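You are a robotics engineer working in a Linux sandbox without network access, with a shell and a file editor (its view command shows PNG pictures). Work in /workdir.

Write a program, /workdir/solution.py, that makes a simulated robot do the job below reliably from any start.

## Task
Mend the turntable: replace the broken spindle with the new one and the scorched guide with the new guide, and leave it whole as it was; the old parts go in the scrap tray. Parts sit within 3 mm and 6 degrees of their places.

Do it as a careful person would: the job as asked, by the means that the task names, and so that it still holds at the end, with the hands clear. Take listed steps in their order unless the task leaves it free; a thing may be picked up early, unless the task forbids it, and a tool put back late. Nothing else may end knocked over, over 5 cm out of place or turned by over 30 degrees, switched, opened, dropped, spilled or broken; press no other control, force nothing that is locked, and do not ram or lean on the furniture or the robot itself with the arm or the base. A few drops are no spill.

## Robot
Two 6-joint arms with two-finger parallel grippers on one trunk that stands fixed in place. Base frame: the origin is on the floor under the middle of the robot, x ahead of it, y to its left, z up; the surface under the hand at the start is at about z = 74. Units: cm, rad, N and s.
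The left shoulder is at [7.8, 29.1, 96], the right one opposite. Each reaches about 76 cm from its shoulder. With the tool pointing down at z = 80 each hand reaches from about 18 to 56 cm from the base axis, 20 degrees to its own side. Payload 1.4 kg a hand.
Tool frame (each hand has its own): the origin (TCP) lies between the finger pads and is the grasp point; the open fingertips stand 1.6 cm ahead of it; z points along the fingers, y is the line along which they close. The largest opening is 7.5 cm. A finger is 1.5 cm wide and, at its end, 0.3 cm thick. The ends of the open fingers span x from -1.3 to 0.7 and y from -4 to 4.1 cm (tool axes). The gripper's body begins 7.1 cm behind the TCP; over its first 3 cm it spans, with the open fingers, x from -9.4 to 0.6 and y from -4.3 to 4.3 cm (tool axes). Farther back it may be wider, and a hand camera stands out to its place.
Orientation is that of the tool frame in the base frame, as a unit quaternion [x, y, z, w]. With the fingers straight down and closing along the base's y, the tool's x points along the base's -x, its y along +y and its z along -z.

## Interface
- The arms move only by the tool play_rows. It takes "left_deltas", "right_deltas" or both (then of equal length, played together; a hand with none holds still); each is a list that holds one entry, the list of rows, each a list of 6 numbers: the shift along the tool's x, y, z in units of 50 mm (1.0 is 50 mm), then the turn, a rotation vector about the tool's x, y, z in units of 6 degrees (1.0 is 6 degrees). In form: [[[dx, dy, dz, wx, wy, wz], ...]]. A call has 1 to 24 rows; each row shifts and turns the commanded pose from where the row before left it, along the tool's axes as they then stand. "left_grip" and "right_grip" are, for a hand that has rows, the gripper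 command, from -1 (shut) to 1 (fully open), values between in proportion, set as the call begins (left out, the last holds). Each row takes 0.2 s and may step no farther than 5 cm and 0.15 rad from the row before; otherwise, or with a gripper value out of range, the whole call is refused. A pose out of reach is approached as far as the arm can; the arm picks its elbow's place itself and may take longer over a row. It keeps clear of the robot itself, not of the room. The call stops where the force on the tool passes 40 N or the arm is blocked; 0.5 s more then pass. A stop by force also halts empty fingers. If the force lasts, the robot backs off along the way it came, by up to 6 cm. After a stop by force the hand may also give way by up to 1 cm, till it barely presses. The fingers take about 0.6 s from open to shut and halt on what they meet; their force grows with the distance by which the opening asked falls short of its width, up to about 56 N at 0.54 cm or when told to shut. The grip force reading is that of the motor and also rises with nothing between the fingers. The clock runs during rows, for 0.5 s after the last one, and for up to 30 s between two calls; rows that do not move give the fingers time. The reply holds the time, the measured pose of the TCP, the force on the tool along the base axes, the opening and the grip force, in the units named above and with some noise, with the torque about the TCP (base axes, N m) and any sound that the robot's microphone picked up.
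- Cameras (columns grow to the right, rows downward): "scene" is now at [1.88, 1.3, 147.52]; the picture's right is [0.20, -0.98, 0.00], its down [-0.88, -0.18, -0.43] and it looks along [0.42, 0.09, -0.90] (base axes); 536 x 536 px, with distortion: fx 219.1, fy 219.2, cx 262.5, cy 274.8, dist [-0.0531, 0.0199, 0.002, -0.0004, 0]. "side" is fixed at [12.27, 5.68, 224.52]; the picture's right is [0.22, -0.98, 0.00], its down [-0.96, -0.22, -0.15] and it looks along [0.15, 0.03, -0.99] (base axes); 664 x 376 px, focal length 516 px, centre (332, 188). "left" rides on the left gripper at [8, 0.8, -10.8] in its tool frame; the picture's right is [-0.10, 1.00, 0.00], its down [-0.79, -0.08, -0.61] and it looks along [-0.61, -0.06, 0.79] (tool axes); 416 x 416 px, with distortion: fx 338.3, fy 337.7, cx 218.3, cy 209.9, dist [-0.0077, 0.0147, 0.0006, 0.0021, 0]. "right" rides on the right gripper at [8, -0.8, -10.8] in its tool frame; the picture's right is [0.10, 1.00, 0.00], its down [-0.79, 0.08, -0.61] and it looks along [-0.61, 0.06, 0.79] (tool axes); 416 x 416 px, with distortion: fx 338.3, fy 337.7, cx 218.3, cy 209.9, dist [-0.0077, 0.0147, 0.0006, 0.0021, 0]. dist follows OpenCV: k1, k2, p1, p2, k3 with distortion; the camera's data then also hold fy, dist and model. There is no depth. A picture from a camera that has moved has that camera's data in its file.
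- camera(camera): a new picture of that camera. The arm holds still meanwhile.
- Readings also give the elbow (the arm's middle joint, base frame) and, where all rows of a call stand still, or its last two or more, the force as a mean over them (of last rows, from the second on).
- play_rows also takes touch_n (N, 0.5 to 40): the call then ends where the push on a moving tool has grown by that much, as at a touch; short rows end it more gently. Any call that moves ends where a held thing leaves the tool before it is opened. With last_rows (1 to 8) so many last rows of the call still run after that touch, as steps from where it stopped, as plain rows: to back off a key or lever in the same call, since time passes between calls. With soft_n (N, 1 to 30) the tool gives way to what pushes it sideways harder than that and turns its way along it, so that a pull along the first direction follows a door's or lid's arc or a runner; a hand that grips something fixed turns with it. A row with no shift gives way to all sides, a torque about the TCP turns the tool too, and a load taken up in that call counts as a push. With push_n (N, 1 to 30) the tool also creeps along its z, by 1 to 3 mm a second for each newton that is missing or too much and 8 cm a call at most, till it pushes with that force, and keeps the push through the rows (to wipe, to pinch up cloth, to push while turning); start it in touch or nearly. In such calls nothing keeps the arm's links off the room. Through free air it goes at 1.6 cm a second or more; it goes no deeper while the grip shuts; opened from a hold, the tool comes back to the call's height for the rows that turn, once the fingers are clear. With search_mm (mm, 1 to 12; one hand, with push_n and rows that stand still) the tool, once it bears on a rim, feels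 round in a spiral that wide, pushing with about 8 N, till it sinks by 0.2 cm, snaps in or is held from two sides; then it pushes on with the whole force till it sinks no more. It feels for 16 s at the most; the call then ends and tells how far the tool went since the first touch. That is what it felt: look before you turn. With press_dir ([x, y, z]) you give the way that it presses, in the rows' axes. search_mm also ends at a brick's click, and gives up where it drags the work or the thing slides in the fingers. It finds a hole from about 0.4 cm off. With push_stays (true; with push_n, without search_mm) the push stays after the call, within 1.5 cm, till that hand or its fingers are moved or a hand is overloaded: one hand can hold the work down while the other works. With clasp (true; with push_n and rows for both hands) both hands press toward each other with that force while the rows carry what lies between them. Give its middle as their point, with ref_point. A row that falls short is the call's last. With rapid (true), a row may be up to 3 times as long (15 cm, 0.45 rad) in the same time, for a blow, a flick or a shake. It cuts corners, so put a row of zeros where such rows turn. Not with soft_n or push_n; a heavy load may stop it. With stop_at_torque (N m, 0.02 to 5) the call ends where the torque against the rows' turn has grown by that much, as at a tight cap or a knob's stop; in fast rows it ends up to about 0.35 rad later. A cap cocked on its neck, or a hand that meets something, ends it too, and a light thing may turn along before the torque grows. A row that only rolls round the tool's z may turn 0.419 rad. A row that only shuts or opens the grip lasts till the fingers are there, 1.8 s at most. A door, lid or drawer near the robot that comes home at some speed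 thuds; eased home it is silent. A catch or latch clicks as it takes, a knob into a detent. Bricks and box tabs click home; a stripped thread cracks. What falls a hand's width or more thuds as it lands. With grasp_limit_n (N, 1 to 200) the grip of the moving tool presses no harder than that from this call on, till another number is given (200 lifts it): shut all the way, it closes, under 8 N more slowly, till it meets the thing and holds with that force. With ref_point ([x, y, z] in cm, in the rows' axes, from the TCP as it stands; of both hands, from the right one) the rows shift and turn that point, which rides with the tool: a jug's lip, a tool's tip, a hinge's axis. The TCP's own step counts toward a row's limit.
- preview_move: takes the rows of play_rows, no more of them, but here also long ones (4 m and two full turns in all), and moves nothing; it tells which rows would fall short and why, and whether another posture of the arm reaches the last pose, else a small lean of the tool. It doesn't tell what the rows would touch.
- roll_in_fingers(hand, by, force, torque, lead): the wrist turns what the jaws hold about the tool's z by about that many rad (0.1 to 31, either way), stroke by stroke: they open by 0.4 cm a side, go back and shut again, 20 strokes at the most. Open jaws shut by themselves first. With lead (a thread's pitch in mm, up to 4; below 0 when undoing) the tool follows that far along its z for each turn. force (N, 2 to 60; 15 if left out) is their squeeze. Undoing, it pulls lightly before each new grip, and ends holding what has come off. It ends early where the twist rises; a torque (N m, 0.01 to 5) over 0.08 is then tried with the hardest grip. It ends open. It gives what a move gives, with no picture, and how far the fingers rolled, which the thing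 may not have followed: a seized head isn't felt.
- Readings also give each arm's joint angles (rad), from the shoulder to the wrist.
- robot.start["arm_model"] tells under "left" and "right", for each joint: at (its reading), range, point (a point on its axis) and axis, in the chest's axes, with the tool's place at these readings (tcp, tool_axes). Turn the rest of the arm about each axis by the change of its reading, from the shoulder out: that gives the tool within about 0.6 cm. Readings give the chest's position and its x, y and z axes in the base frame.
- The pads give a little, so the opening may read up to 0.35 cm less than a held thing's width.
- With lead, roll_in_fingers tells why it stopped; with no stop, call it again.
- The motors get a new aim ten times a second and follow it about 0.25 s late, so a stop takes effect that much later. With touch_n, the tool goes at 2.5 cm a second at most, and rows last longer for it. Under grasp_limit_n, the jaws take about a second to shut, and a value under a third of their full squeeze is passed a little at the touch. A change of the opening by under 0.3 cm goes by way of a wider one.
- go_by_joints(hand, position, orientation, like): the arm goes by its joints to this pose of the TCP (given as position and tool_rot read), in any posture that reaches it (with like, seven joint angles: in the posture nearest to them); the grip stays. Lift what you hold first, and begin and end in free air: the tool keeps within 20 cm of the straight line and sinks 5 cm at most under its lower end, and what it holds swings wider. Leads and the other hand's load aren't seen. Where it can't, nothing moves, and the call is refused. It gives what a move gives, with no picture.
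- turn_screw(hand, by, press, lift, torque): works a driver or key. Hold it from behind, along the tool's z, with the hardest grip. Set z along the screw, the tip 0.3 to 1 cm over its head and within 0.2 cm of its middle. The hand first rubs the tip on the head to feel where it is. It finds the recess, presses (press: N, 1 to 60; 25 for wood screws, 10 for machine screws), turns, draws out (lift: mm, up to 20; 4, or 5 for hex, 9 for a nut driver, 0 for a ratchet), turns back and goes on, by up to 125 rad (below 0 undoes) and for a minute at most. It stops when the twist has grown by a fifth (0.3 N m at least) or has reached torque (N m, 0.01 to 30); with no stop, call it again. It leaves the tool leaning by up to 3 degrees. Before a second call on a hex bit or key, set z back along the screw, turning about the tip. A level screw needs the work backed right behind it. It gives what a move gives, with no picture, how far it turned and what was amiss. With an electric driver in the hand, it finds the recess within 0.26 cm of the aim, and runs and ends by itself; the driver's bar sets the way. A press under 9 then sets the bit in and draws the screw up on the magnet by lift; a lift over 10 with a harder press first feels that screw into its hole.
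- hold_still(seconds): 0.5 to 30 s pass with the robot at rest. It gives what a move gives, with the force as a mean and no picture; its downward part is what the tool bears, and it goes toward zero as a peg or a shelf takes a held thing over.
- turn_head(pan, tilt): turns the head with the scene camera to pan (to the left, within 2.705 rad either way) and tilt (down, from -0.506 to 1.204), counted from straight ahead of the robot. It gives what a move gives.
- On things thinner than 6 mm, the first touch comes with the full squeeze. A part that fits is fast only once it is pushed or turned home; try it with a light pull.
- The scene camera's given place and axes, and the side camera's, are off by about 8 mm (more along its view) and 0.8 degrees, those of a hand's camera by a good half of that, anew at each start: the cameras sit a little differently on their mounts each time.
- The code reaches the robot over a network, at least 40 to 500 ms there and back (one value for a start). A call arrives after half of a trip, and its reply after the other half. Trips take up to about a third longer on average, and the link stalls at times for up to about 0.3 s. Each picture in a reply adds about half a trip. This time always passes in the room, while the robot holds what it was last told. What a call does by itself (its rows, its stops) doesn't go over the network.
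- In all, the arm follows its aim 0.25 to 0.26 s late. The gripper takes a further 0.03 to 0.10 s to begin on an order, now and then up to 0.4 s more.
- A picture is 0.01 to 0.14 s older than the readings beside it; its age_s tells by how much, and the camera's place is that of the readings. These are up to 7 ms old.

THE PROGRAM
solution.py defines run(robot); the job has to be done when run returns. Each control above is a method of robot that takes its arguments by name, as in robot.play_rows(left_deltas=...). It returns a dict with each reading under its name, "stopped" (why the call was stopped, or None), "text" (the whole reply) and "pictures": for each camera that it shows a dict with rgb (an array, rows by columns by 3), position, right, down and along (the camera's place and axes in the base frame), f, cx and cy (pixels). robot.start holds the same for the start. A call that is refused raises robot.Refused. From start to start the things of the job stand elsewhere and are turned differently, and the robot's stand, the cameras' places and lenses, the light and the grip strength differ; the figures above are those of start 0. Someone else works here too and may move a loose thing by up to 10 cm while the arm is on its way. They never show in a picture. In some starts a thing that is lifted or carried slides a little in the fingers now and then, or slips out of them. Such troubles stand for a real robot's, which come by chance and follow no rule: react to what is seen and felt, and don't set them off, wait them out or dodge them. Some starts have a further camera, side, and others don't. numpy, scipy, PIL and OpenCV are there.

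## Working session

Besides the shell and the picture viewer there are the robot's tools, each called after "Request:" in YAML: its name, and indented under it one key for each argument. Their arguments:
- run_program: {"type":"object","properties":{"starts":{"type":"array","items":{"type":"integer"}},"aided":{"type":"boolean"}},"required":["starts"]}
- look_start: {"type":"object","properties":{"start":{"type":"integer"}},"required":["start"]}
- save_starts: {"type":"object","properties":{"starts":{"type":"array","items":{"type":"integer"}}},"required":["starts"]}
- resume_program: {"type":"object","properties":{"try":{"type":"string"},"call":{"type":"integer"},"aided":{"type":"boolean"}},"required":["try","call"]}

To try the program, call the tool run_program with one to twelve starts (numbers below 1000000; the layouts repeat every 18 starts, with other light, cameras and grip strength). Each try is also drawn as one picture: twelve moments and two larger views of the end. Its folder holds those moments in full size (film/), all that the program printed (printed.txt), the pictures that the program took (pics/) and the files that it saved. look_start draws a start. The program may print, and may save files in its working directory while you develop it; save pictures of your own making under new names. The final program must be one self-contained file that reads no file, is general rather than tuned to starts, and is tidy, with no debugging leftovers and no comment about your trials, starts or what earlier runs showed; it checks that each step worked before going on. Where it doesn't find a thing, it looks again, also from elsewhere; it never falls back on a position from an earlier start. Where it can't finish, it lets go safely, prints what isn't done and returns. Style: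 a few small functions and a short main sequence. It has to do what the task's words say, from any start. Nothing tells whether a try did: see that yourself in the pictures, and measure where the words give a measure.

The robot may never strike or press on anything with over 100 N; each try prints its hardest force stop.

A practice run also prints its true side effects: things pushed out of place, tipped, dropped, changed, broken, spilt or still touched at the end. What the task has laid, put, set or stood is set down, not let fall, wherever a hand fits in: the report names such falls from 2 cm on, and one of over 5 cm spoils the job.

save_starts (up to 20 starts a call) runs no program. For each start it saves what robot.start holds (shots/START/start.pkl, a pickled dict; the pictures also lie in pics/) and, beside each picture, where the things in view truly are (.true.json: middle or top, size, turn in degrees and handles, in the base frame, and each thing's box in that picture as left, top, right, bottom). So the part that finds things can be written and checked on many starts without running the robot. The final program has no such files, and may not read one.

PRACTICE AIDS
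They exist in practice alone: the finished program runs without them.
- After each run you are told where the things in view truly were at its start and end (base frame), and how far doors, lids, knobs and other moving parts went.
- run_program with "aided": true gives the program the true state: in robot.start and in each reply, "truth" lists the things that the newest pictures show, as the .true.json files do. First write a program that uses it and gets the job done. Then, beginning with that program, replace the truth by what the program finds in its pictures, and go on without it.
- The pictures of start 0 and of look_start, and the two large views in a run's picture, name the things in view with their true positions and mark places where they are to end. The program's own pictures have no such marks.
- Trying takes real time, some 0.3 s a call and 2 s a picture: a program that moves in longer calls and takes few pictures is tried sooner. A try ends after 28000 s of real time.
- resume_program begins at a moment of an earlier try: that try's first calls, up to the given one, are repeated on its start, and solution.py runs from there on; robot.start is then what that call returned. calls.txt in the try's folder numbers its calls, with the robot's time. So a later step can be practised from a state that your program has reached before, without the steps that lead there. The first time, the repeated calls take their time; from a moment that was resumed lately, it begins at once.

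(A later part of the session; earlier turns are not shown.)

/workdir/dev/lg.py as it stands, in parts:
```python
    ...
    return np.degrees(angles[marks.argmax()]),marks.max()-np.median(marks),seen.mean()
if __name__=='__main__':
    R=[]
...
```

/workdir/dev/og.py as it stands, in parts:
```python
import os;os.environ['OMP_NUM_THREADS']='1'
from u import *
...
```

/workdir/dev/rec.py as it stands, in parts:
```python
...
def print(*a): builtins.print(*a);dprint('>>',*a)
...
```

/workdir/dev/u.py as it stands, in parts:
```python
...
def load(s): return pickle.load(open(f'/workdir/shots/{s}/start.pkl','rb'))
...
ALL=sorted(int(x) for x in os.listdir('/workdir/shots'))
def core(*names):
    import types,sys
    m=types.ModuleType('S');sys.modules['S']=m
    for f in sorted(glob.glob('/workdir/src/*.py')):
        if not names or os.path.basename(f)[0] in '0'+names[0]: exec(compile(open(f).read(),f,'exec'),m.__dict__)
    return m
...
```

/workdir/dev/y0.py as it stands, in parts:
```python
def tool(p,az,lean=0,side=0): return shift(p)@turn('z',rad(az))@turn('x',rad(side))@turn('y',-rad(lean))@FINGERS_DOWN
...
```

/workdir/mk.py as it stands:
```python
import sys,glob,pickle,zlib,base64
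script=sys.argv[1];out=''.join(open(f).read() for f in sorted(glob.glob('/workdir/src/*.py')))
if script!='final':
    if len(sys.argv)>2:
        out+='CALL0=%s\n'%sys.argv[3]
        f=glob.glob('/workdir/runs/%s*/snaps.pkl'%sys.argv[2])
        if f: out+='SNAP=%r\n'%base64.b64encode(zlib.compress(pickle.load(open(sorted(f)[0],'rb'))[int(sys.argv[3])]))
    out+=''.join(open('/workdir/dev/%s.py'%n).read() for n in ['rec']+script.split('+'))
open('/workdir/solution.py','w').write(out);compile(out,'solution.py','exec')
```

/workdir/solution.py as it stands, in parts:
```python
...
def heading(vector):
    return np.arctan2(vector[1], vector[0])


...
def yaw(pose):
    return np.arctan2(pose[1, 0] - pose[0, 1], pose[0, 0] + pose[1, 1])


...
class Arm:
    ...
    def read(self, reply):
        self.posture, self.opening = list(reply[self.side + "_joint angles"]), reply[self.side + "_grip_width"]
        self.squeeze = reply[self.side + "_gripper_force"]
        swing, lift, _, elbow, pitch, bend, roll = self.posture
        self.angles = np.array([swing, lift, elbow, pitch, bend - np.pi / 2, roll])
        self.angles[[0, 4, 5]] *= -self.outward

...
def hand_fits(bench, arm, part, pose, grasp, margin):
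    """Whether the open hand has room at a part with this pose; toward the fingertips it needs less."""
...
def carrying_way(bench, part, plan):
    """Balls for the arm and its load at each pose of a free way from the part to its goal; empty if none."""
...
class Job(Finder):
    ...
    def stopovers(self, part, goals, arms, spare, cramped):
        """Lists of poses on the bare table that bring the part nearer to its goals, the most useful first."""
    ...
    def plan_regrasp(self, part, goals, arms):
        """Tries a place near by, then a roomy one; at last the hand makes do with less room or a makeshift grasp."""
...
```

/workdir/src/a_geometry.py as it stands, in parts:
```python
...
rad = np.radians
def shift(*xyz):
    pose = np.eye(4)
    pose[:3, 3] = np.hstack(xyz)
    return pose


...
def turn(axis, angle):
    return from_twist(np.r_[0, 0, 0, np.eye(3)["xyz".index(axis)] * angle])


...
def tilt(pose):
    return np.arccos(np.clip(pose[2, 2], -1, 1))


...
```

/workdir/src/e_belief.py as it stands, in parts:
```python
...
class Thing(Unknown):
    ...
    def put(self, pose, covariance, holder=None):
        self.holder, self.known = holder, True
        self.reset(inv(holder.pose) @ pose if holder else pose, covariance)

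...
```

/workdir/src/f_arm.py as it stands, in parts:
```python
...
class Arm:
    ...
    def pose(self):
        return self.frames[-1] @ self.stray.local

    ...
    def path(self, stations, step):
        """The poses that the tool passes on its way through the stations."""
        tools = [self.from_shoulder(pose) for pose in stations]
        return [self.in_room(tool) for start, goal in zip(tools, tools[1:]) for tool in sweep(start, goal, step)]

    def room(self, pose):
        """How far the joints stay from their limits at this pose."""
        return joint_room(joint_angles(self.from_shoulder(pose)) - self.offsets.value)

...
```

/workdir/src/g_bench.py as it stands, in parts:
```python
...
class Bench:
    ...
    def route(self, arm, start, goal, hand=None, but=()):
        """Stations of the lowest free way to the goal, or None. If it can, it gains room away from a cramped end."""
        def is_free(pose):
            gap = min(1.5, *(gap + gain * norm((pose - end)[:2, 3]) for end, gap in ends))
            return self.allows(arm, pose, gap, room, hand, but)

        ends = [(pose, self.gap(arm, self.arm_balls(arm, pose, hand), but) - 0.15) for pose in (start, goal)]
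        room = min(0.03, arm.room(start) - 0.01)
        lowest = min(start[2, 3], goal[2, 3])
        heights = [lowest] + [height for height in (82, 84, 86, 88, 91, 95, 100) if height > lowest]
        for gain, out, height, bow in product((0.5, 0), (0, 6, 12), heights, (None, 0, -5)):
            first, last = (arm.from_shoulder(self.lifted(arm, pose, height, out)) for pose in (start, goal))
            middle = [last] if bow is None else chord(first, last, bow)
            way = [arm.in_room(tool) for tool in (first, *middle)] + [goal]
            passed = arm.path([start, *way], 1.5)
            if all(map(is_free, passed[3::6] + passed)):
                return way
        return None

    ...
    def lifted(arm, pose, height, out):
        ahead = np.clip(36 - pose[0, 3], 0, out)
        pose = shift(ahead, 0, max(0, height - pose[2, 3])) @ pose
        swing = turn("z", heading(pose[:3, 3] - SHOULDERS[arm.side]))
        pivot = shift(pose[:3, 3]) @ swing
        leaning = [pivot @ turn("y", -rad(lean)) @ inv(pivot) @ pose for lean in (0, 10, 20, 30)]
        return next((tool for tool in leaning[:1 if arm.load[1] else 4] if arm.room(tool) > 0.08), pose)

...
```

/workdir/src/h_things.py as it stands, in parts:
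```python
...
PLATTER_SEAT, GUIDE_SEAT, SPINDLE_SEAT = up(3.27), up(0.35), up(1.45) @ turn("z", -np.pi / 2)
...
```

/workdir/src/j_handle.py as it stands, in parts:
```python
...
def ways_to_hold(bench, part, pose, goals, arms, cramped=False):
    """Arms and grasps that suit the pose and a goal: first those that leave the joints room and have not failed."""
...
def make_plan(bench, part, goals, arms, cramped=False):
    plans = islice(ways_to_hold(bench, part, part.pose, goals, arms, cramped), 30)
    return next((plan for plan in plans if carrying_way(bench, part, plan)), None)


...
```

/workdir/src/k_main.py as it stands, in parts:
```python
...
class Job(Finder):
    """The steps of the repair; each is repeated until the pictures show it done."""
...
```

Request:
run_program:
  starts: [310037,310038,310039,310040,310041,310042,310043,310044,310045,310046,310047,310048]

```text
start 310037: the program ran to its end; ended at 639 s after 343 calls; force stops 0; side effects: none; picture: runs/100_start310037/film.png
truly, at the start (base frame, cm): new guide middle [36.1, 29.0, 74.7], turned -84.0 degrees; glass platter middle [33.0, -2.0, 81.1], turned -90.0 degrees; new spindle middle [21.3, -32.5, 75.4], turned 146.0 degrees; scrap top [39.5, -34.0, 74.4], turned -90.0 degrees; drilled block middle [21.5, -27.0, 74.8], turned -90.0 degrees; scrap tray middle [39.5, -34.0, 75.5], turned -90.0 degrees; first new guide wheel middle [36.9, 21.1, 74.7], turned to 0.0 degrees (shut 0.0, open 360.0); leaflet middle [66.4, 1.4, 87.3], turned -84.0 degrees
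truly, at the end (base frame, cm): new guide middle [32.9, -2.0, 79.2], turned -40.0 degrees; glass platter middle [32.8, -2.0, 81.1], turned -89.0 degrees; new spindle middle [33.0, -2.2, 79.0], turned -90.0 degrees; broken spindle middle [40.5, -34.4, 75.8], turned -93.0 degrees; scorched guide middle [40.0, -33.8, 75.1], turned -45.0 degrees; scrap top [39.5, -34.0, 74.4], turned -90.0 degrees; third scorched guide wheel middle [32.3, -35.8, 75.1], turned to -13.0 degrees (shut 0.0, open 360.0); scrap tray middle [39.5, -34.0, 75.5], turned -90.0 degrees; first scorched guide wheel middle [45.6, -39.5, 75.1], turned to 13.7 degrees (shut 0.0, open 360.0); drilled block middle [21.5, -27.0, 74.8], turned -90.0 degrees; second scorched guide wheel middle [42.1, -26.1, 75.1], turned to 0.2 degrees (shut 0.0, open 360.0)
truly, parts that move: first new guide wheel turns from 0 (shut) to 360 (open) degrees: 0 at the start, 0 to 1.2 on the way, 1.2 at the end; third new guide wheel turns from 0 (shut) to 360 (open) degrees: -0 at the start, -0 to 0.7 on the way, 0.7 at the end; second new guide wheel turns from 0 (shut) to 360 (open) degrees: -0 at the start, -1 to 1.3 on the way, -1 at the end; third scorched guide wheel turns from 0 (shut) to 360 (open) degrees: -15.2 at the start, -15.2 to -13 on the way, -13 at the end; second scorched guide wheel turns from 0 (shut) to 360 (open) degrees: -3.1 at the start, -3.9 to 0.2 on the way, 0.2 at the end; first scorched guide wheel turns from 0 (shut) to 360 (open) degrees: 13.1 at the start, 13.1 to 13.7 on the way, 13.7 at the end
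The turntable is mended.

start 310038: the program ran to its end; ended at 608 s after 286 calls; force stops 0; side effects: none; picture: runs/100_start310038/film.png
truly, at the start (base frame, cm): new guide middle [44.3, 31.7, 74.7], turned -80.0 degrees; glass platter middle [43.0, -2.0, 81.1], turned -90.0 degrees; new spindle middle [24.8, -23.4, 75.4], turned 97.0 degrees; scrap top [49.5, -34.0, 74.4], turned -90.0 degrees; drilled block middle [31.5, -27.0, 74.8], turned -90.0 degrees; first new guide wheel middle [45.7, 23.8, 74.7], turned to 0.0 degrees (shut 0.0, open 360.0); scrap tray middle [49.5, -34.0, 75.5], turned -90.0 degrees
truly, at the end (base frame, cm): new guide middle [43.1, -2.0, 79.2], turned -40.0 degrees; glass platter middle [43.1, -2.0, 81.1], turned -90.0 degrees; new spindle middle [43.0, -2.2, 79.0], turned -90.0 degrees; broken spindle middle [50.1, -34.5, 75.8], turned -93.0 degrees; scorched guide middle [50.0, -33.8, 75.1], turned -45.0 degrees; scrap top [49.5, -34.0, 74.4], turned -90.0 degrees; third scorched guide wheel middle [42.3, -35.8, 75.1], turned to -14.3 degrees (shut 0.0, open 360.0); drilled block middle [31.5, -27.0, 74.8], turned -90.0 degrees; scrap tray middle [49.5, -34.0, 75.5], turned -90.0 degrees; first scorched guide wheel middle [55.6, -39.5, 75.1], turned to 6.6 degrees (shut 0.0, open 360.0); second scorched guide wheel middle [52.1, -26.1, 75.1], turned to -7.1 degrees (shut 0.0, open 360.0)
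truly, parts that move: first new guide wheel turns from 0 (shut) to 360 (open) degrees: 0 at the start, 0 to 1.5 on the way, 1.5 at the end; third new guide wheel turns from 0 (shut) to 360 (open) degrees: -0 at the start, -0 to 0.4 on the way, 0.4 at the end; second new guide wheel turns from 0 (shut) to 360 (open) degrees: -0 at the start, -1.2 to -0 on the way, -1.2 at the end; third scorched guide wheel turns from 0 (shut) to 360 (open) degrees: -16.1 at the start, -16.1 to -14.3 on the way, -14.3 at the end; first scorched guide wheel turns from 0 (shut) to 360 (open) degrees: 6.5 at the start, 6.5 to 6.6 on the way, 6.6 at the end; second scorched guide wheel turns from 0 (shut) to 360 (open) degrees: -6 at the start, -8.1 to -6 on the way, -7.1 at the end
The turntable is mended.

start 310039: the program ran to its end; ended at 537 s after 285 calls; force stops 0; side effects: none; picture: runs/100_start310039/film.png
truly, at the start (base frame, cm): new guide middle [43.3, 41.2, 74.7], turned -71.0 degrees; glass platter middle [43.0, 13.0, 81.1], turned -90.0 degrees; new spindle middle [33.7, -23.4, 75.4], turned 0.0 degrees; scorched guide middle [43.0, 13.0, 79.2], turned -40.0 degrees; scrap top [49.5, -19.0, 74.4], turned -90.0 degrees; drilled block middle [31.5, -12.0, 74.8], turned -90.0 degrees; first new guide wheel middle [45.9, 33.7, 74.7], turned to -0.0 degrees (shut 0.0, open 360.0); scrap tray middle [49.5, -19.0, 75.5], turned -90.0 degrees
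truly, at the end (base frame, cm): new guide middle [42.9, 13.1, 79.2], turned -40.0 degrees; glass platter middle [42.9, 13.0, 81.1], turned -89.0 degrees; new spindle middle [43.0, 12.8, 79.0], turned -90.0 degrees; broken spindle middle [50.2, -19.0, 75.8], turned -89.0 degrees; scorched guide middle [50.0, -18.7, 75.1], turned -45.0 degrees; scrap top [49.5, -19.0, 74.4], turned -90.0 degrees; third scorched guide wheel middle [42.2, -20.8, 75.1], turned to -3.0 degrees (shut 0.0, open 360.0); scrap tray middle [49.5, -19.0, 75.5], turned -90.0 degrees; first scorched guide wheel middle [55.6, -24.4, 75.1], turned to 5.0 degrees (shut 0.0, open 360.0); drilled block middle [31.5, -12.0, 74.8], turned -90.0 degrees; second scorched guide wheel middle [52.0, -11.0, 75.1], turned to -7.7 degrees (shut 0.0, open 360.0)
truly, parts that move: first new guide wheel turns from 0 (shut) to 360 (open) degrees: -0 at the start, -0 to 1.6 on the way, 1.6 at the end; third new guide wheel turns from 0 (shut) to 360 (open) degrees: -0 at the start, -0 to 0.2 on the way, 0.2 at the end; second new guide wheel turns from 0 (shut) to 360 (open) degrees: -0 at the start, -1.7 to -0 on the way, -1.5 at the end; third scorched guide wheel turns from 0 (shut) to 360 (open) degrees: -3.2 at the start, -3.2 to -3 on the way, -3 at the end; first scorched guide wheel turns from 0 (shut) to 360 (open) degrees: 5 at the start, 5 to 5 on the way, 5 at the end; second scorched guide wheel turns from 0 (shut) to 360 (open) degrees: -11.2 at the start, -11.2 to -6.1 on the way, -7.7 at the end
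The turntable is mended.

start 310040: the program ran to its end; ended at 664 s after 322 calls; force stops 0; side effects: none; picture: runs/100_start310040/film.png
truly, at the start (base frame, cm): new guide middle [44.6, 26.1, 74.7], turned -39.0 degrees; glass platter middle [38.0, -7.0, 81.1], turned -90.0 degrees; new spindle middle [25.4, -26.6, 75.4], turned -170.0 degrees; scrap top [44.5, -39.0, 74.4], turned -90.0 degrees; drilled block middle [26.5, -32.0, 74.8], turned -90.0 degrees; scrap tray middle [44.5, -39.0, 75.5], turned -90.0 degrees; third new guide wheel middle [37.2, 23.2, 74.7], turned to -0.0 degrees (shut 0.0, open 360.0); leaflet middle [70.1, -1.4, 87.3], turned -92.0 degrees
truly, at the end (base frame, cm): new guide middle [37.8, -7.1, 79.2], turned -40.0 degrees; glass platter middle [38.0, -7.0, 81.1], turned -90.0 degrees; new spindle middle [38.0, -7.2, 79.0], turned -91.0 degrees; broken spindle middle [45.2, -39.5, 75.8], turned -92.0 degrees; scorched guide middle [45.3, -38.8, 75.1], turned -45.0 degrees; scrap top [44.5, -39.0, 74.4], turned -90.0 degrees; third scorched guide wheel middle [37.6, -40.9, 75.1], turned to -9.6 degrees (shut 0.0, open 360.0); drilled block middle [26.5, -32.0, 74.8], turned -90.0 degrees; scrap tray middle [44.5, -39.0, 75.5], turned -90.0 degrees; second scorched guide wheel middle [47.3, -31.1, 75.1], turned to 20.9 degrees (shut 0.0, open 360.0); first scorched guide wheel middle [51.0, -44.4, 75.1], turned to 3.9 degrees (shut 0.0, open 360.0)
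truly, parts that move: third new guide wheel turns from 0 (shut) to 360 (open) degrees: -0 at the start, -0.4 to -0 on the way, -0.3 at the end; first new guide wheel turns from 0 (shut) to 360 (open) degrees: 0 at the start, 0 to 0.9 on the way, 0.9 at the end; second new guide wheel turns from 0 (shut) to 360 (open) degrees: -0 at the start, -3.6 to -0 on the way, -3.6 at the end; third scorched guide wheel turns from 0 (shut) to 360 (open) degrees: -8.8 at the start, -9.6 to -8.8 on the way, -9.6 at the end; second scorched guide wheel turns from 0 (shut) to 360 (open) degrees: 5.2 at the start, 5.2 to 20.9 on the way, 20.9 at the end; first scorched guide wheel turns from 0 (shut) to 360 (open) degrees: 3.3 at the start, 3.3 to 3.9 on the way, 3.9 at the end
The turntable is mended.

start 310041: the program ran to its end; ended at 696 s after 327 calls; force stops 0; side effects: none; picture: runs/100_start310041/film.png
truly, at the start (base frame, cm): new guide middle [44.1, 22.2, 74.7], turned -64.0 degrees; glass platter middle [43.0, -7.0, 81.1], turned -90.0 degrees; new spindle middle [31.1, -40.5, 75.4], turned -85.0 degrees; scrap top [49.5, -39.0, 74.4], turned -90.0 degrees; drilled block middle [31.5, -32.0, 74.8], turned -90.0 degrees; third new guide wheel middle [36.1, 22.7, 74.7], turned to -0.0 degrees (shut 0.0, open 360.0); second new guide wheel middle [48.6, 28.8, 74.7], turned to -0.0 degrees (shut 0.0, open 360.0); scrap tray middle [49.5, -39.0, 75.5], turned -90.0 degrees; first new guide wheel middle [47.6, 15.0, 74.7], turned to -0.0 degrees (shut 0.0, open 360.0)
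truly, at the end (base frame, cm): new guide middle [43.0, -7.0, 79.2], turned -40.0 degrees; glass platter middle [43.0, -7.0, 81.1], turned -89.0 degrees; new spindle middle [43.0, -7.2, 79.0], turned -90.0 degrees; broken spindle middle [50.6, -39.4, 75.8], turned -93.0 degrees; scorched guide middle [50.3, -38.9, 75.1], turned -45.0 degrees; scrap top [49.5, -39.0, 74.4], turned -90.0 degrees; third scorched guide wheel middle [42.6, -41.0, 75.1], turned to 7.2 degrees (shut 0.0, open 360.0); drilled block middle [31.5, -32.0, 74.8], turned -90.0 degrees; scrap tray middle [49.5, -39.0, 75.5], turned -90.0 degrees; second scorched guide wheel middle [52.4, -31.1, 75.1], turned to -10.3 degrees (shut 0.0, open 360.0); first scorched guide wheel middle [56.0, -44.5, 75.1], turned to 2.8 degrees (shut 0.0, open 360.0)
truly, parts that move: third new guide wheel turns from 0 (shut) to 360 (open) degrees: -0 at the start, -0.1 to -0 on the way, -0.1 at the end; second new guide wheel turns from 0 (shut) to 360 (open) degrees: -0 at the start, -3.1 to -0 on the way, -3 at the end; first new guide wheel turns from 0 (shut) to 360 (open) degrees: -0 at the start, -0.1 to 1.3 on the way, 1.3 at the end; third scorched guide wheel turns from 0 (shut) to 360 (open) degrees: 5.8 at the start, 5.8 to 7.2 on the way, 7.2 at the end; second scorched guide wheel turns from 0 (shut) to 360 (open) degrees: -7.7 at the start, -11 to -7.7 on the way, -10.3 at the end; first scorched guide wheel turns from 0 (shut) to 360 (open) degrees: 2.8 at the start, 2.8 to 2.8 on the way, 2.8 at the end
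The turntable is mended.

start 310042: the program ran to its end; ended at 742 s after 382 calls; force stops 0; side effects: none; picture: runs/100_start310042/film.png
truly, at the start (base frame, cm): new guide middle [46.1, 42.0, 74.7], turned -66.0 degrees; glass platter middle [48.0, 13.0, 81.1], turned -90.0 degrees; new spindle middle [31.5, -14.1, 75.2], turned -95.0 degrees; scorched guide middle [48.0, 13.0, 79.2], turned -40.0 degrees; scrap top [54.5, -19.0, 74.4], turned -90.0 degrees; drilled block middle [36.2, -15.4, 74.8], turned -92.0 degrees; scrap tray middle [54.5, -19.0, 75.5], turned -90.0 degrees
truly, at the end (base frame, cm): new guide middle [48.0, 13.0, 79.2], turned -40.0 degrees; glass platter middle [48.0, 12.9, 81.1], turned -89.0 degrees; new spindle middle [48.0, 12.8, 79.0], turned -89.0 degrees; broken spindle middle [55.4, -19.3, 75.8], turned -90.0 degrees; scorched guide middle [55.1, -18.9, 75.1], turned -45.0 degrees; scrap top [54.5, -19.0, 74.4], turned -90.0 degrees; third scorched guide wheel middle [47.4, -21.0, 75.1], turned to 1.4 degrees (shut 0.0, open 360.0); drilled block middle [36.2, -15.4, 74.8], turned -92.0 degrees; scrap tray middle [54.5, -19.0, 75.5], turned -90.0 degrees; first scorched guide wheel middle [60.8, -24.6, 75.1], turned to -5.4 degrees (shut 0.0, open 360.0); second scorched guide wheel middle [57.2, -11.2, 75.1], turned to -24.1 degrees (shut 0.0, open 360.0)
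truly, parts that move: third new guide wheel turns from 0 (shut) to 360 (open) degrees: -0 at the start, -0 to 1 on the way, 1 at the end; first new guide wheel turns from 0 (shut) to 360 (open) degrees: 0 at the start, -1.7 to 0.9 on the way, 0.9 at the end; second new guide wheel turns from 0 (shut) to 360 (open) degrees: -0 at the start, -1.6 to -0 on the way, -1.5 at the end; third scorched guide wheel turns from 0 (shut) to 360 (open) degrees: 2.2 at the start, 1.4 to 2.2 on the way, 1.4 at the end; first scorched guide wheel turns from 0 (shut) to 360 (open) degrees: -11.4 at the start, -11.4 to -5.4 on the way, -5.4 at the end; second scorched guide wheel turns from 0 (shut) to 360 (open) degrees: -17 at the start, -24.1 to -16 on the way, -24.1 at the end
The turntable is mended.

start 310043: the program ran to its end; ended at 550 s after 306 calls; force stops 0; side effects: none; picture: runs/100_start310043/film.png
truly, at the start (base frame, cm): new guide middle [34.9, 40.6, 74.7], turned -69.0 degrees; glass platter middle [43.0, 8.0, 81.1], turned -90.0 degrees; new spindle middle [30.0, -24.4, 75.4], turned 149.0 degrees; scorched guide middle [43.0, 8.0, 79.2], turned -40.0 degrees; scrap top [49.5, -24.0, 74.4], turned -90.0 degrees; drilled block middle [33.0, -22.6, 74.8], turned -101.0 degrees; first new guide wheel middle [37.8, 33.2, 74.7], turned to 0.0 degrees (shut 0.0, open 360.0); scrap tray middle [49.5, -24.0, 75.5], turned -90.0 degrees
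truly, at the end (base frame, cm): new guide middle [43.0, 8.0, 79.2], turned -40.0 degrees; glass platter middle [42.9, 8.0, 81.1], turned -92.0 degrees; new spindle middle [43.0, 7.8, 79.0], turned -90.0 degrees; broken spindle middle [50.0, -23.9, 75.8], turned -89.0 degrees; scorched guide middle [50.0, -23.8, 75.1], turned -45.0 degrees; scrap top [49.5, -24.0, 74.4], turned -90.0 degrees; third scorched guide wheel middle [42.3, -25.9, 75.1], turned to -66.8 degrees (shut 0.0, open 360.0); drilled block middle [33.0, -22.6, 74.8], turned -101.0 degrees; scrap tray middle [49.5, -24.0, 75.5], turned -90.0 degrees; first scorched guide wheel middle [55.7, -29.4, 75.1], turned to 16.2 degrees (shut 0.0, open 360.0); second scorched guide wheel middle [52.1, -16.1, 75.1], turned to 14.6 degrees (shut 0.0, open 360.0)
truly, parts that move: first new guide wheel turns from 0 (shut) to 360 (open) degrees: 0 at the start, 0 to 0.9 on the way, 0.9 at the end; third new guide wheel turns from 0 (shut) to 360 (open) degrees: -0 at the start, -0 to 0.9 on the way, 0.9 at the end; second new guide wheel turns from 0 (shut) to 360 (open) degrees: -0 at the start, -0.5 to -0 on the way, -0.2 at the end; third scorched guide wheel turns from 0 (shut) to 360 (open) degrees: -68.9 at the start, -68.9 to -66.8 on the way, -66.8 at the end; first scorched guide wheel turns from 0 (shut) to 360 (open) degrees: 2.5 at the start, 2.5 to 16.2 on the way, 16.2 at the end; second scorched guide wheel turns from 0 (shut) to 360 (open) degrees: 14.7 at the start, 14.4 to 15.1 on the way, 14.6 at the end
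The turntable is mended.

start 310044: the program ran to its end; ended at 952 s after 473 calls; force stops 0; side effects: none; picture: runs/100_start310044/film.png
truly, at the start (base frame, cm): new guide middle [41.6, 25.2, 74.7], turned -82.0 degrees; glass platter middle [48.0, -7.0, 81.1], turned -90.0 degrees; new spindle middle [29.2, -25.8, 75.4], turned -58.0 degrees; scrap top [54.5, -39.0, 74.4], turned -90.0 degrees; drilled block middle [36.5, -32.0, 74.8], turned -90.0 degrees; first new guide wheel middle [42.8, 17.3, 74.7], turned to 0.0 degrees (shut 0.0, open 360.0); third new guide wheel middle [34.2, 28.2, 74.7], turned to -0.0 degrees (shut 0.0, open 360.0); second new guide wheel middle [47.9, 30.2, 74.7], turned to -0.0 degrees (shut 0.0, open 360.0); scrap tray middle [54.5, -39.0, 75.5], turned -90.0 degrees
truly, at the end (base frame, cm): new guide middle [48.0, -7.0, 79.2], turned -39.0 degrees; glass platter middle [48.0, -7.1, 81.1], turned -90.0 degrees; new spindle middle [48.0, -7.2, 79.0], turned -90.0 degrees; broken spindle middle [55.9, -39.5, 75.8], turned -93.0 degrees; scorched guide middle [55.1, -38.6, 75.1], turned -44.0 degrees; scrap top [54.5, -39.0, 74.4], turned -90.0 degrees; drilled block middle [36.5, -32.0, 74.8], turned -90.0 degrees; third scorched guide wheel middle [47.4, -40.8, 75.1], turned to -32.7 degrees (shut 0.0, open 360.0); scrap tray middle [54.5, -39.0, 75.5], turned -90.0 degrees; second scorched guide wheel middle [57.0, -30.9, 75.1], turned to 3.0 degrees (shut 0.0, open 360.0); first scorched guide wheel middle [60.8, -44.2, 75.1], turned to 1.9 degrees (shut 0.0, open 360.0)
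truly, parts that move: first new guide wheel turns from 0 (shut) to 360 (open) degrees: 0 at the start, 0 to 5.4 on the way, 5.4 at the end; third new guide wheel turns from 0 (shut) to 360 (open) degrees: -0 at the start, -0 to 13.5 on the way, 13.4 at the end; second new guide wheel turns from 0 (shut) to 360 (open) degrees: -0 at the start, -11 to -0 on the way, -9.5 at the end; third scorched guide wheel turns from 0 (shut) to 360 (open) degrees: -32.1 at the start, -32.7 to -32.1 on the way, -32.7 at the end; second scorched guide wheel turns from 0 (shut) to 360 (open) degrees: 2.4 at the start, -1.3 to 3 on the way, 3 at the end; first scorched guide wheel turns from 0 (shut) to 360 (open) degrees: 1.9 at the start, 1.9 to 1.9 on the way, 1.9 at the end
The turntable is mended.

start 310045: the program ran to its end; ended at 699 s after 365 calls; force stops 0; side effects: none; picture: runs/100_start310045/film.png
truly, at the start (base frame, cm): new guide middle [42.5, 39.4, 74.7], turned -57.0 degrees; glass platter middle [43.0, 8.0, 81.1], turned -90.0 degrees; new spindle middle [26.0, -16.7, 75.4], turned 6.0 degrees; scrap top [49.5, -24.0, 74.4], turned -90.0 degrees; drilled block middle [31.5, -17.0, 74.8], turned -90.0 degrees; third new guide wheel middle [34.5, 39.0, 74.7], turned to -0.0 degrees (shut 0.0, open 360.0); second new guide wheel middle [46.1, 46.6, 74.7], turned to -0.0 degrees (shut 0.0, open 360.0); scrap tray middle [49.5, -24.0, 75.5], turned -90.0 degrees
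truly, at the end (base frame, cm): new guide middle [42.9, 8.0, 79.2], turned -40.0 degrees; glass platter middle [42.8, 8.0, 81.1], turned -90.0 degrees; new spindle middle [43.0, 7.8, 79.0], turned -90.0 degrees; broken spindle middle [50.2, -24.3, 75.8], turned -89.0 degrees; scorched guide middle [50.2, -23.9, 75.1], turned -45.0 degrees; scrap top [49.5, -24.0, 74.4], turned -90.0 degrees; third scorched guide wheel middle [42.5, -26.0, 75.1], turned to -28.0 degrees (shut 0.0, open 360.0); drilled block middle [31.5, -17.0, 74.8], turned -90.0 degrees; scrap tray middle [49.5, -24.0, 75.5], turned -90.0 degrees; first scorched guide wheel middle [55.8, -29.6, 75.1], turned to -8.5 degrees (shut 0.0, open 360.0); second scorched guide wheel middle [52.3, -16.2, 75.1], turned to 13.6 degrees (shut 0.0, open 360.0)
truly, parts that move: third new guide wheel turns from 0 (shut) to 360 (open) degrees: -0 at the start, -0 to 0.8 on the way, 0.8 at the end; second new guide wheel turns from 0 (shut) to 360 (open) degrees: -0 at the start, -1.6 to -0 on the way, -1.6 at the end; first new guide wheel turns from 0 (shut) to 360 (open) degrees: 0 at the start, 0 to 1.3 on the way, 1.3 at the end; third scorched guide wheel turns from 0 (shut) to 360 (open) degrees: -32.8 at the start, -33.4 to -28 on the way, -28 at the end; first scorched guide wheel turns from 0 (shut) to 360 (open) degrees: 5.4 at the start, -8.5 to 5.4 on the way, -8.5 at the end; second scorched guide wheel turns from 0 (shut) to 360 (open) degrees: 13.7 at the start, 13.6 to 13.7 on the way, 13.6 at the end
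The turntable is mended.

start 310046: the program ran to its end; ended at 656 s after 308 calls; force stops 0; side effects: none; picture: runs/100_start310046/film.png
truly, at the start (base frame, cm): new guide middle [41.1, 33.1, 74.7], turned -84.0 degrees; glass platter middle [43.0, 3.0, 81.1], turned -90.0 degrees; new spindle middle [29.4, -15.5, 75.4], turned 115.0 degrees; scorched guide middle [43.0, 3.0, 79.2], turned -40.0 degrees; scrap top [49.5, -29.0, 74.4], turned -90.0 degrees; third new guide wheel middle [33.8, 36.4, 74.7], turned to -0.0 degrees (shut 0.0, open 360.0); drilled block middle [31.5, -22.0, 74.8], turned -90.0 degrees; second new guide wheel middle [47.6, 37.8, 74.7], turned to -0.0 degrees (shut 0.0, open 360.0); first new guide wheel middle [41.9, 25.2, 74.7], turned to -0.0 degrees (shut 0.0, open 360.0); scrap tray middle [49.5, -29.0, 75.5], turned -90.0 degrees
truly, at the end (base frame, cm): new guide middle [42.9, 3.0, 79.2], turned -40.0 degrees; glass platter middle [43.0, 3.0, 81.1], turned -89.0 degrees; new spindle middle [43.0, 2.8, 79.0], turned -90.0 degrees; broken spindle middle [50.4, -29.4, 75.8], turned -93.0 degrees; scorched guide middle [50.2, -28.7, 75.1], turned -45.0 degrees; scrap top [49.5, -29.0, 74.4], turned -90.0 degrees; third scorched guide wheel middle [42.5, -30.8, 75.1], turned to -10.2 degrees (shut 0.0, open 360.0); drilled block middle [31.5, -22.0, 74.8], turned -90.0 degrees; scrap tray middle [49.5, -29.0, 75.5], turned -90.0 degrees; first scorched guide wheel middle [55.9, -34.4, 75.1], turned to -0.4 degrees (shut 0.0, open 360.0); second scorched guide wheel middle [52.3, -21.0, 75.1], turned to 37.5 degrees (shut 0.0, open 360.0)
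truly, parts that move: third new guide wheel turns from 0 (shut) to 360 (open) degrees: -0 at the start, -0 to 1.6 on the way, 1.6 at the end; second new guide wheel turns from 0 (shut) to 360 (open) degrees: -0 at the start, -1.6 to -0 on the way, -1 at the end; first new guide wheel turns from 0 (shut) to 360 (open) degrees: -0 at the start, -3 to -0 on the way, -1.7 at the end; third scorched guide wheel turns from 0 (shut) to 360 (open) degrees: -9.1 at the start, -10.2 to -9.1 on the way, -10.2 at the end; first scorched guide wheel turns from 0 (shut) to 360 (open) degrees: -3.9 at the start, -3.9 to -0.4 on the way, -0.4 at the end; second scorched guide wheel turns from 0 (shut) to 360 (open) degrees: 33.7 at the start, 33.7 to 37.6 on the way, 37.5 at the end
The turntable is mended.

start 310047: the program ran to its end; ended at 810 s after 383 calls; force stops 0; side effects: none; picture: runs/100_start310047/film.png
truly, at the start (base frame, cm): new guide middle [50.5, 33.9, 74.7], turned -65.0 degrees; glass platter middle [48.0, 3.0, 81.1], turned -90.0 degrees; new spindle middle [36.1, -31.6, 75.4], turned 5.0 degrees; scrap top [54.5, -29.0, 74.4], turned -90.0 degrees; drilled block middle [36.5, -22.0, 74.8], turned -90.0 degrees; third new guide wheel middle [42.6, 34.6, 74.7], turned to -0.0 degrees (shut 0.0, open 360.0); scrap tray middle [54.5, -29.0, 75.5], turned -90.0 degrees; second new guide wheel middle [55.2, 40.4, 74.7], turned to -0.0 degrees (shut 0.0, open 360.0)
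truly, at the end (base frame, cm): new guide middle [48.0, 3.0, 79.2], turned -40.0 degrees; glass platter middle [70.7, 54.2, 75.2], turned -91.0 degrees; new spindle middle [48.0, 2.8, 79.0], turned -90.0 degrees; broken spindle middle [55.4, -29.1, 75.8], turned -89.0 degrees; scorched guide middle [55.1, -28.6, 75.1], turned -45.0 degrees; scrap top [54.5, -29.0, 74.4], turned -90.0 degrees; third scorched guide wheel middle [47.4, -30.7, 75.1], turned to 9.7 degrees (shut 0.0, open 360.0); drilled block middle [36.5, -22.0, 74.8], turned -90.0 degrees; scrap tray middle [54.5, -29.0, 75.5], turned -90.0 degrees; first scorched guide wheel middle [60.8, -34.3, 75.1], turned to -0.6 degrees (shut 0.0, open 360.0); second scorched guide wheel middle [57.2, -20.9, 75.1], turned to -3.0 degrees (shut 0.0, open 360.0)
truly, parts that move: third new guide wheel turns from 0 (shut) to 360 (open) degrees: -0 at the start, -173.2 to 8.2 on the way, -167.1 at the end; second new guide wheel turns from 0 (shut) to 360 (open) degrees: -0 at the start, -174.6 to -0 on the way, -174.6 at the end; first new guide wheel turns from 0 (shut) to 360 (open) degrees: -0 at the start, -310.8 to -0 on the way, -309.6 at the end; third scorched guide wheel turns from 0 (shut) to 360 (open) degrees: 9 at the start, 9 to 9.7 on the way, 9.7 at the end; first scorched guide wheel turns from 0 (shut) to 360 (open) degrees: -0.6 at the start, -0.6 to -0.6 on the way, -0.6 at the end; second scorched guide wheel turns from 0 (shut) to 360 (open) degrees: -2.5 at the start, -3.3 to -0 on the way, -3 at the end
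new guide: it is not between the fingers; trying again
Stopped, as no hand can take the glass platter. Not done: put the platter back, check the scrap tray.

start 310048: the program ran to its end; ended at 676 s after 373 calls; force stops 0; side effects: none; picture: runs/100_start310048/film.png
truly, at the start (base frame, cm): new guide middle [31.8, 44.0, 74.7], turned -80.0 degrees; glass platter middle [38.0, 13.0, 81.1], turned -90.0 degrees; new spindle middle [25.3, -18.6, 75.4], turned 167.0 degrees; scrap top [44.5, -19.0, 74.4], turned -90.0 degrees; drilled block middle [28.1, -14.9, 74.8], turned -100.0 degrees; first new guide wheel middle [33.3, 36.1, 74.7], turned to 0.0 degrees (shut 0.0, open 360.0); scrap tray middle [44.5, -19.0, 75.5], turned -90.0 degrees; leaflet middle [68.6, 10.3, 87.3], turned -93.0 degrees
truly, at the end (base frame, cm): new guide middle [38.0, 12.9, 79.2], turned -40.0 degrees; glass platter middle [38.0, 12.8, 81.1], turned -89.0 degrees; new spindle middle [38.0, 12.8, 79.0], turned -90.0 degrees; broken spindle middle [45.0, -19.1, 75.8], turned -88.0 degrees; scorched guide middle [45.0, -18.6, 75.1], turned -44.0 degrees; scrap top [44.5, -19.0, 74.4], turned -90.0 degrees; first scorched guide wheel middle [50.7, -24.2, 75.1], turned to 5.9 degrees (shut 0.0, open 360.0); scrap tray middle [44.5, -19.0, 75.5], turned -90.0 degrees; drilled block middle [28.1, -14.9, 74.8], turned -100.0 degrees; second scorched guide wheel middle [47.0, -10.8, 75.1], turned to 11.2 degrees (shut 0.0, open 360.0)
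truly, parts that move: first new guide wheel turns from 0 (shut) to 360 (open) degrees: 0 at the start, -1.8 to 0 on the way, -1.7 at the end; second new guide wheel turns from 0 (shut) to 360 (open) degrees: -0 at the start, -10.8 to 1.7 on the way, -10.8 at the end; third new guide wheel turns from 0 (shut) to 360 (open) degrees: -0 at the start, -1.6 to 1.3 on the way, 1.3 at the end; third scorched guide wheel turns from 0 (shut) to 360 (open) degrees: -39.7 at the start, -42.3 to -39.7 on the way, -42.2 at the end; second scorched guide wheel turns from 0 (shut) to 360 (open) degrees: 9.6 at the start, 9.6 to 11.2 on the way, 11.2 at the end; first scorched guide wheel turns from 0 (shut) to 360 (open) degrees: 7.1 at the start, 5.9 to 9.1 on the way, 5.9 at the end
scorched guide: it is not between the fingers; trying again
new guide: it is not between the fingers; trying again
new guide: it is not between the fingers; trying again
The turntable is mended.
```

```bash
cd /workdir; python - <<'E'
import glob,cv2,numpy as np,os
fs=sorted(glob.glob('runs/100_start310047/pics/*_left.png'))[-24:]
ims=[]
for f in fs:
    im=cv2.resize(cv2.imread(f),(230,230),interpolation=cv2.INTER_AREA);cv2.putText(im,os.path.basename(f)[:3],(3,14),0,.5,(0,255,255),1);ims.append(im)
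cv2.imwrite('v/a.png',np.vstack([np.hstack(ims[i:i+6]) for i in range(0,24,6)]))
E
cd dev; cat > far.py <<'E'
import os;os.environ['OMP_NUM_THREADS']='1'
from u import *
import time,sys
S=core();rad=np.radians
class R:
    start=load(ALL[0]);Refused=KeyError
def setup(hub):
    b=S.Job(R());B=S.shift(*hub,79);b.base.put(B,S.LOOSE);b.tray.put(B@S.shift(6.5,-32,-2),S.LOOSE)
    b.new_guide.put(B@S.GUIDE_SEAT@S.turn('z',rad(-40)),S.LOOSE);b.new_spindle.put(B@S.SPINDLE_SEAT,S.LOOSE);return b
if __name__=='__main__':
    b=setup((48,3));p=b.platter;p.put(S.shift(70.7,54.2,76.3)@S.turn('z',rad(-1)),S.LOOSE);G=[b.base.pose@S.PLATTER_SEAT];A=[b.left,b.right]
    print('direct',len(list(S.ways_to_hold(b,p,p.pose,G,A))),'hold',len(list(S.ways_to_hold(b,p,p.pose,[p.pose],A))))
    print(sorted([(round(b.left.room(p.pose@g.tool),2),round(b.left.room(p.pose@g.tool@S.APPROACH),2),round(b.left.room(G[0]@g.tool),2),round(180-np.degrees(S.tilt(g.tool)))) for g in p.grasps])[::-1][:12])
    print(S.make_plan(b,p,G,A) is not None)
E
timeout 100 python far.py | sed 's/np.float64//g'
```

```text
direct 0 hold 14
[((0.84), (0.89), (-0.61), 38), ((0.83), (0.81), (0.95), 38), ((0.72), (0.86), (0.56), 32), ((0.67), (0.82), (-0.42), 32), ((0.61), (0.8), (0.23), 38), ((0.6), (0.61), (-0.78), 30), ((0.54), (0.74), (-0.01), 38), ((0.54), (0.52), (-0.93), 32), ((0.52), (0.53), (0.75), 30), ((0.49), (0.64), (-0.19), 30), ((0.47), (0.43), (-1.08), 38), ((0.46), (0.44), (1.1), 32)]
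False
```

View /workdir/v/a.png

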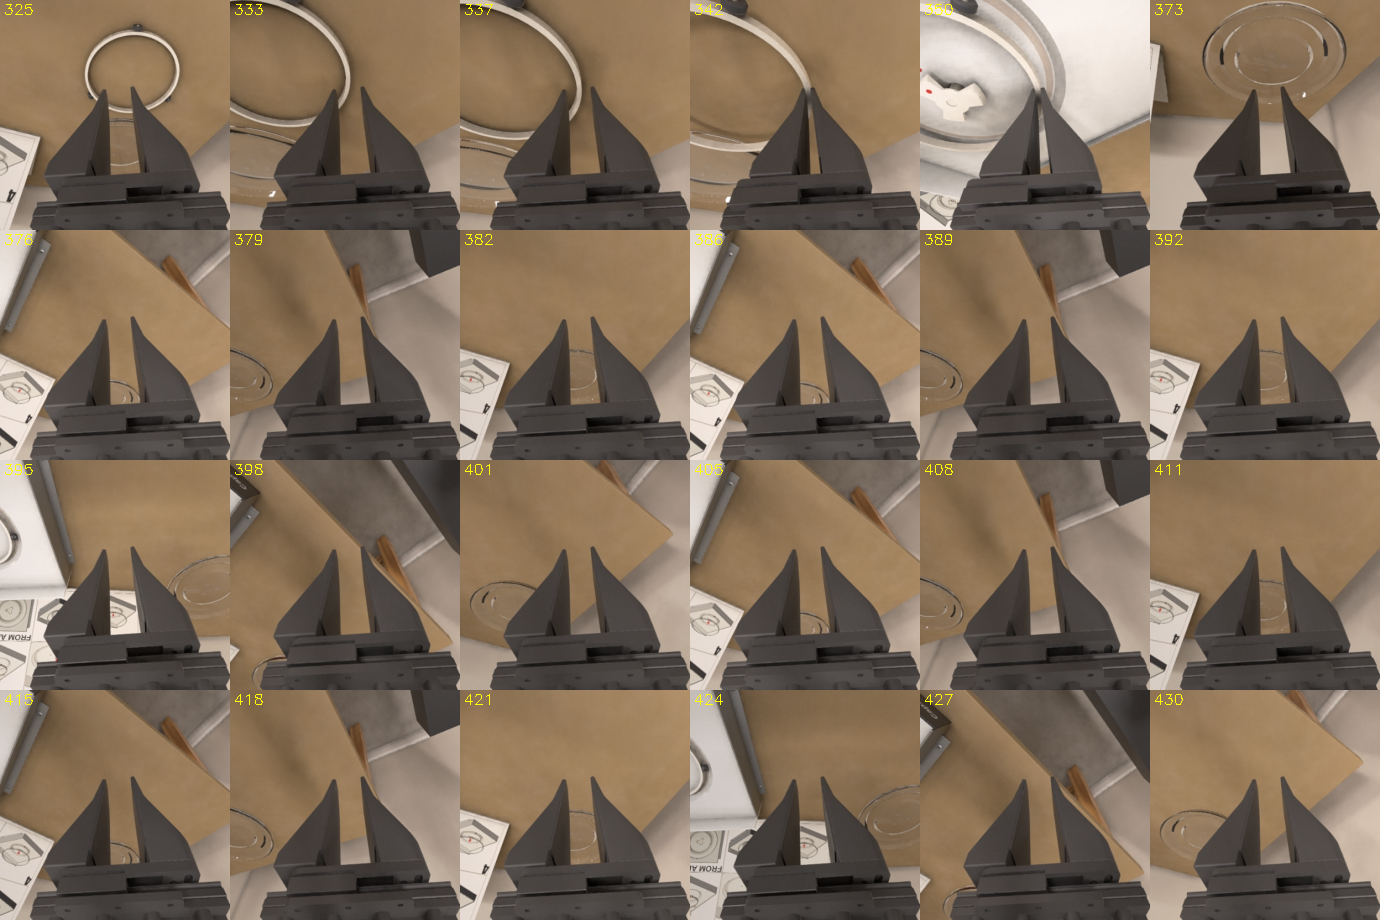

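```bash
cd /workdir/dev; cat > far2.py <<'E'
from far import *
for off in ((0,0),(-.7,-.8),(.7,-.8),(-.7,.8)):
    b=setup((48,3));p=b.platter;p.put(S.shift(70.7+off[0],54.2+off[1],76.3)@S.turn('z',rad(-1)),S.LOOSE);G=[b.base.pose@S.PLATTER_SEAT];A=[b.left,b.right];a=b.left
    if off==(0,0):
        for g in p.grasps:
            if a.room(p.pose@g.tool)>.12: print(round(np.degrees(S.heading(g.tool[:3,3]))),round(180-np.degrees(S.tilt(g.tool))),'room %.2f %.2f'%(a.room(p.pose@g.tool),a.room(G[0]@g.tool)),'fits',int(S.hand_fits(b,a,p,p.pose,g,1.3)),int(S.hand_fits(b,a,p,G[0],g,1.3)),end=' | ')
    t=time.time();b.free_place=lambda *k:np.array([42,37,74.])
    poses=next(b.stopovers(p,G,A,1.8,False));W=list(S.ways_to_hold(b,p,p.pose,poses,A))
    print('\n',off,'stands',[round(np.degrees(S.yaw(q))) for q in poses],'ways',len(W),[bool(S.carrying_way(b,p,w)) for w in W[:3]],'%.0fs'%(time.time()-t),flush=True)
E
timeout 100 python far2.py; grep -n -A3 "^def spins" ../solution.py; tail -52 ../runs/100_start310047/calls.txt | awk '{printf "%s:%s ", $1,$2}'
```

```text
161 38 room 0.54 -0.01 fits 1 1 | 180 30 room 0.41 -0.25 fits 1 1 | -179 32 room 0.67 -0.42 fits 1 1 | -179 38 room 0.84 -0.61 fits 1 1 | -160 30 room 0.52 0.75 fits 1 0 | -161 32 room 0.46 1.10 fits 1 0 | -161 38 room 0.38 1.05 fits 1 0 | -160 30 room 0.60 -0.78 fits 1 0 | -159 32 room 0.54 -0.93 fits 1 0 | -159 38 room 0.47 -1.08 fits 1 0 | -140 30 room 0.49 -0.19 fits 1 0 | -141 32 room 0.72 0.56 fits 1 0 | -141 38 room 0.83 0.95 fits 1 0 | -140 30 room 0.17 -0.94 fits 1 0 | -121 32 room 0.22 -0.36 fits 0 0 | -121 38 room 0.61 0.23 fits 0 0 | 
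 (0, 0) stands [0, 15, 30, 45, 60, 75, 90, -60, -45, -30, -15] ways 39 [False, False, False] 6s

 (-0.7, -0.8) stands [0, 15, 30, 45, 60, 75, 90, -60, -45, -30, -15] ways 47 [False, False, False] 6s

 (0.7, -0.8) stands [0, 15, 30, 45, 60, 75, 90, -60, -45, -30, -15] ways 38 [False, False, False] 6s

 (-0.7, 0.8) stands [0, 15, 30, 45, 60, 75, 90, -60, -45, -30, -15] ways 41 [False, False, False] 6s
69:def spins(pose, *degrees):
70-    """The pose turned about the vertical by each angle of a range."""
71-    return [shift(pose[:3, 3]) @ turn("z", rad(angle)) @ shift(-pose[:3, 3]) @ pose for angle in range(*degrees)]
72-
332:621.8 333:622.6 334:622.7 335:626.0 336:626.7 337:626.8 338:659.9 339:660.7 340:660.8 341:663.6 342:664.4 343:664.5 344:667.7 345:668.5 346:668.6 347:671.4 348:672.2 349:672.3 350:676.1 351:676.9 352:677.0 353:680.4 354:681.2 355:681.3 356:714.4 357:715.1 358:715.2 359:718.1 360:718.9 361:719.0 362:722.3 363:723.1 364:723.2 365:756.2 366:757.0 367:757.1 368:760.0 369:760.8 370:760.9 371:764.2 372:765.0 373:765.1 374:768.0 375:768.8 376:768.9 377:772.7 378:773.5 379:773.6 380:777.1 381:777.9 382:778.0 383:810.3 
```

```bash
cd /workdir && python - <<'E'
def sub(f,a,b):
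    s=open(f).read();assert s.count(a)==1,(f,a,s.count(a));open(f,'w').write(s.replace(a,b))
g='src/g_bench.py'
sub(g,'product((0.5, 0), (0, 6, 12), heights','product((0.5, 0), (0, 6, 12, -12), heights')
sub(g,'''        ahead = np.clip(36 - pose[0, 3], 0, out)
''','''        """The pose raised to the height and moved by up to out, away from the robot or (below 0) toward it."""
        ahead = np.clip(36 - pose[0, 3], *sorted((0, out)))
''')
E
cd dev; cat > far3.py <<'E'
from far import *
def go(c):
    hub,xy=c;b=setup(hub);p=b.platter;p.put(S.shift(*xy,76.3)@S.turn('z',rad(-1)),S.LOOSE);G=[b.base.pose@S.PLATTER_SEAT];A=[b.left,b.right]
    b.free_place=lambda *k:np.array([hub[0]-5,hub[1]+(34 if k[-1]<5 else 42),74.]);t=time.time()
    try: r='direct' if S.make_plan(b,p,G,A) else b.plan_regrasp(p,G,A) and 'regrasp'
    except S.GiveUp: r='NONE'
    return '%s %s %s %.0fs'%(hub,xy,r,time.time()-t)
if __name__=='__main__':
    from multiprocessing import Pool
    C=[((48,3),x) for x in ((70.7,54.2),(70,53.4),(71.4,53.4),(74,57),(66,60),(70,63))]+[((38,-7),(62,45)),((38,-7),(70,47)),((43,13),(66,64)),((33,-2),(60,50))]
    for o in Pool(2).imap(go,C): print(o,flush=True)
E
timeout 100 python far3.py; cd ..; python mk.py final; awk 'length>120' solution.py | wc -l; diff dev/final_100.py solution.py; cp solution.py dev/final_101.py
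```

```text
(48, 3) (70.7, 54.2) regrasp 3s
(48, 3) (70, 53.4) direct 3s
(48, 3) (71.4, 53.4) regrasp 3s
(48, 3) (74, 57) regrasp 2s
(48, 3) (66, 60) regrasp 2s
(48, 3) (70, 63) regrasp 2s
(38, -7) (62, 45) regrasp 3s
(38, -7) (70, 47) regrasp 5s
(43, 13) (66, 64) direct 3s
(33, -2) (60, 50) NONE 7s
0
889c889
<         for gain, out, height, bow in product((0.5, 0), (0, 6, 12), heights, (None, 0, -5)):
---
>         for gain, out, height, bow in product((0.5, 0), (0, 6, 12, -12), heights, (None, 0, -5)):
900c900,901
<         ahead = np.clip(36 - pose[0, 3], 0, out)
---
>         """The pose raised to the height and moved by up to out, away from the robot or (below 0) toward it."""
>         ahead = np.clip(36 - pose[0, 3], *sorted((0, out)))
```

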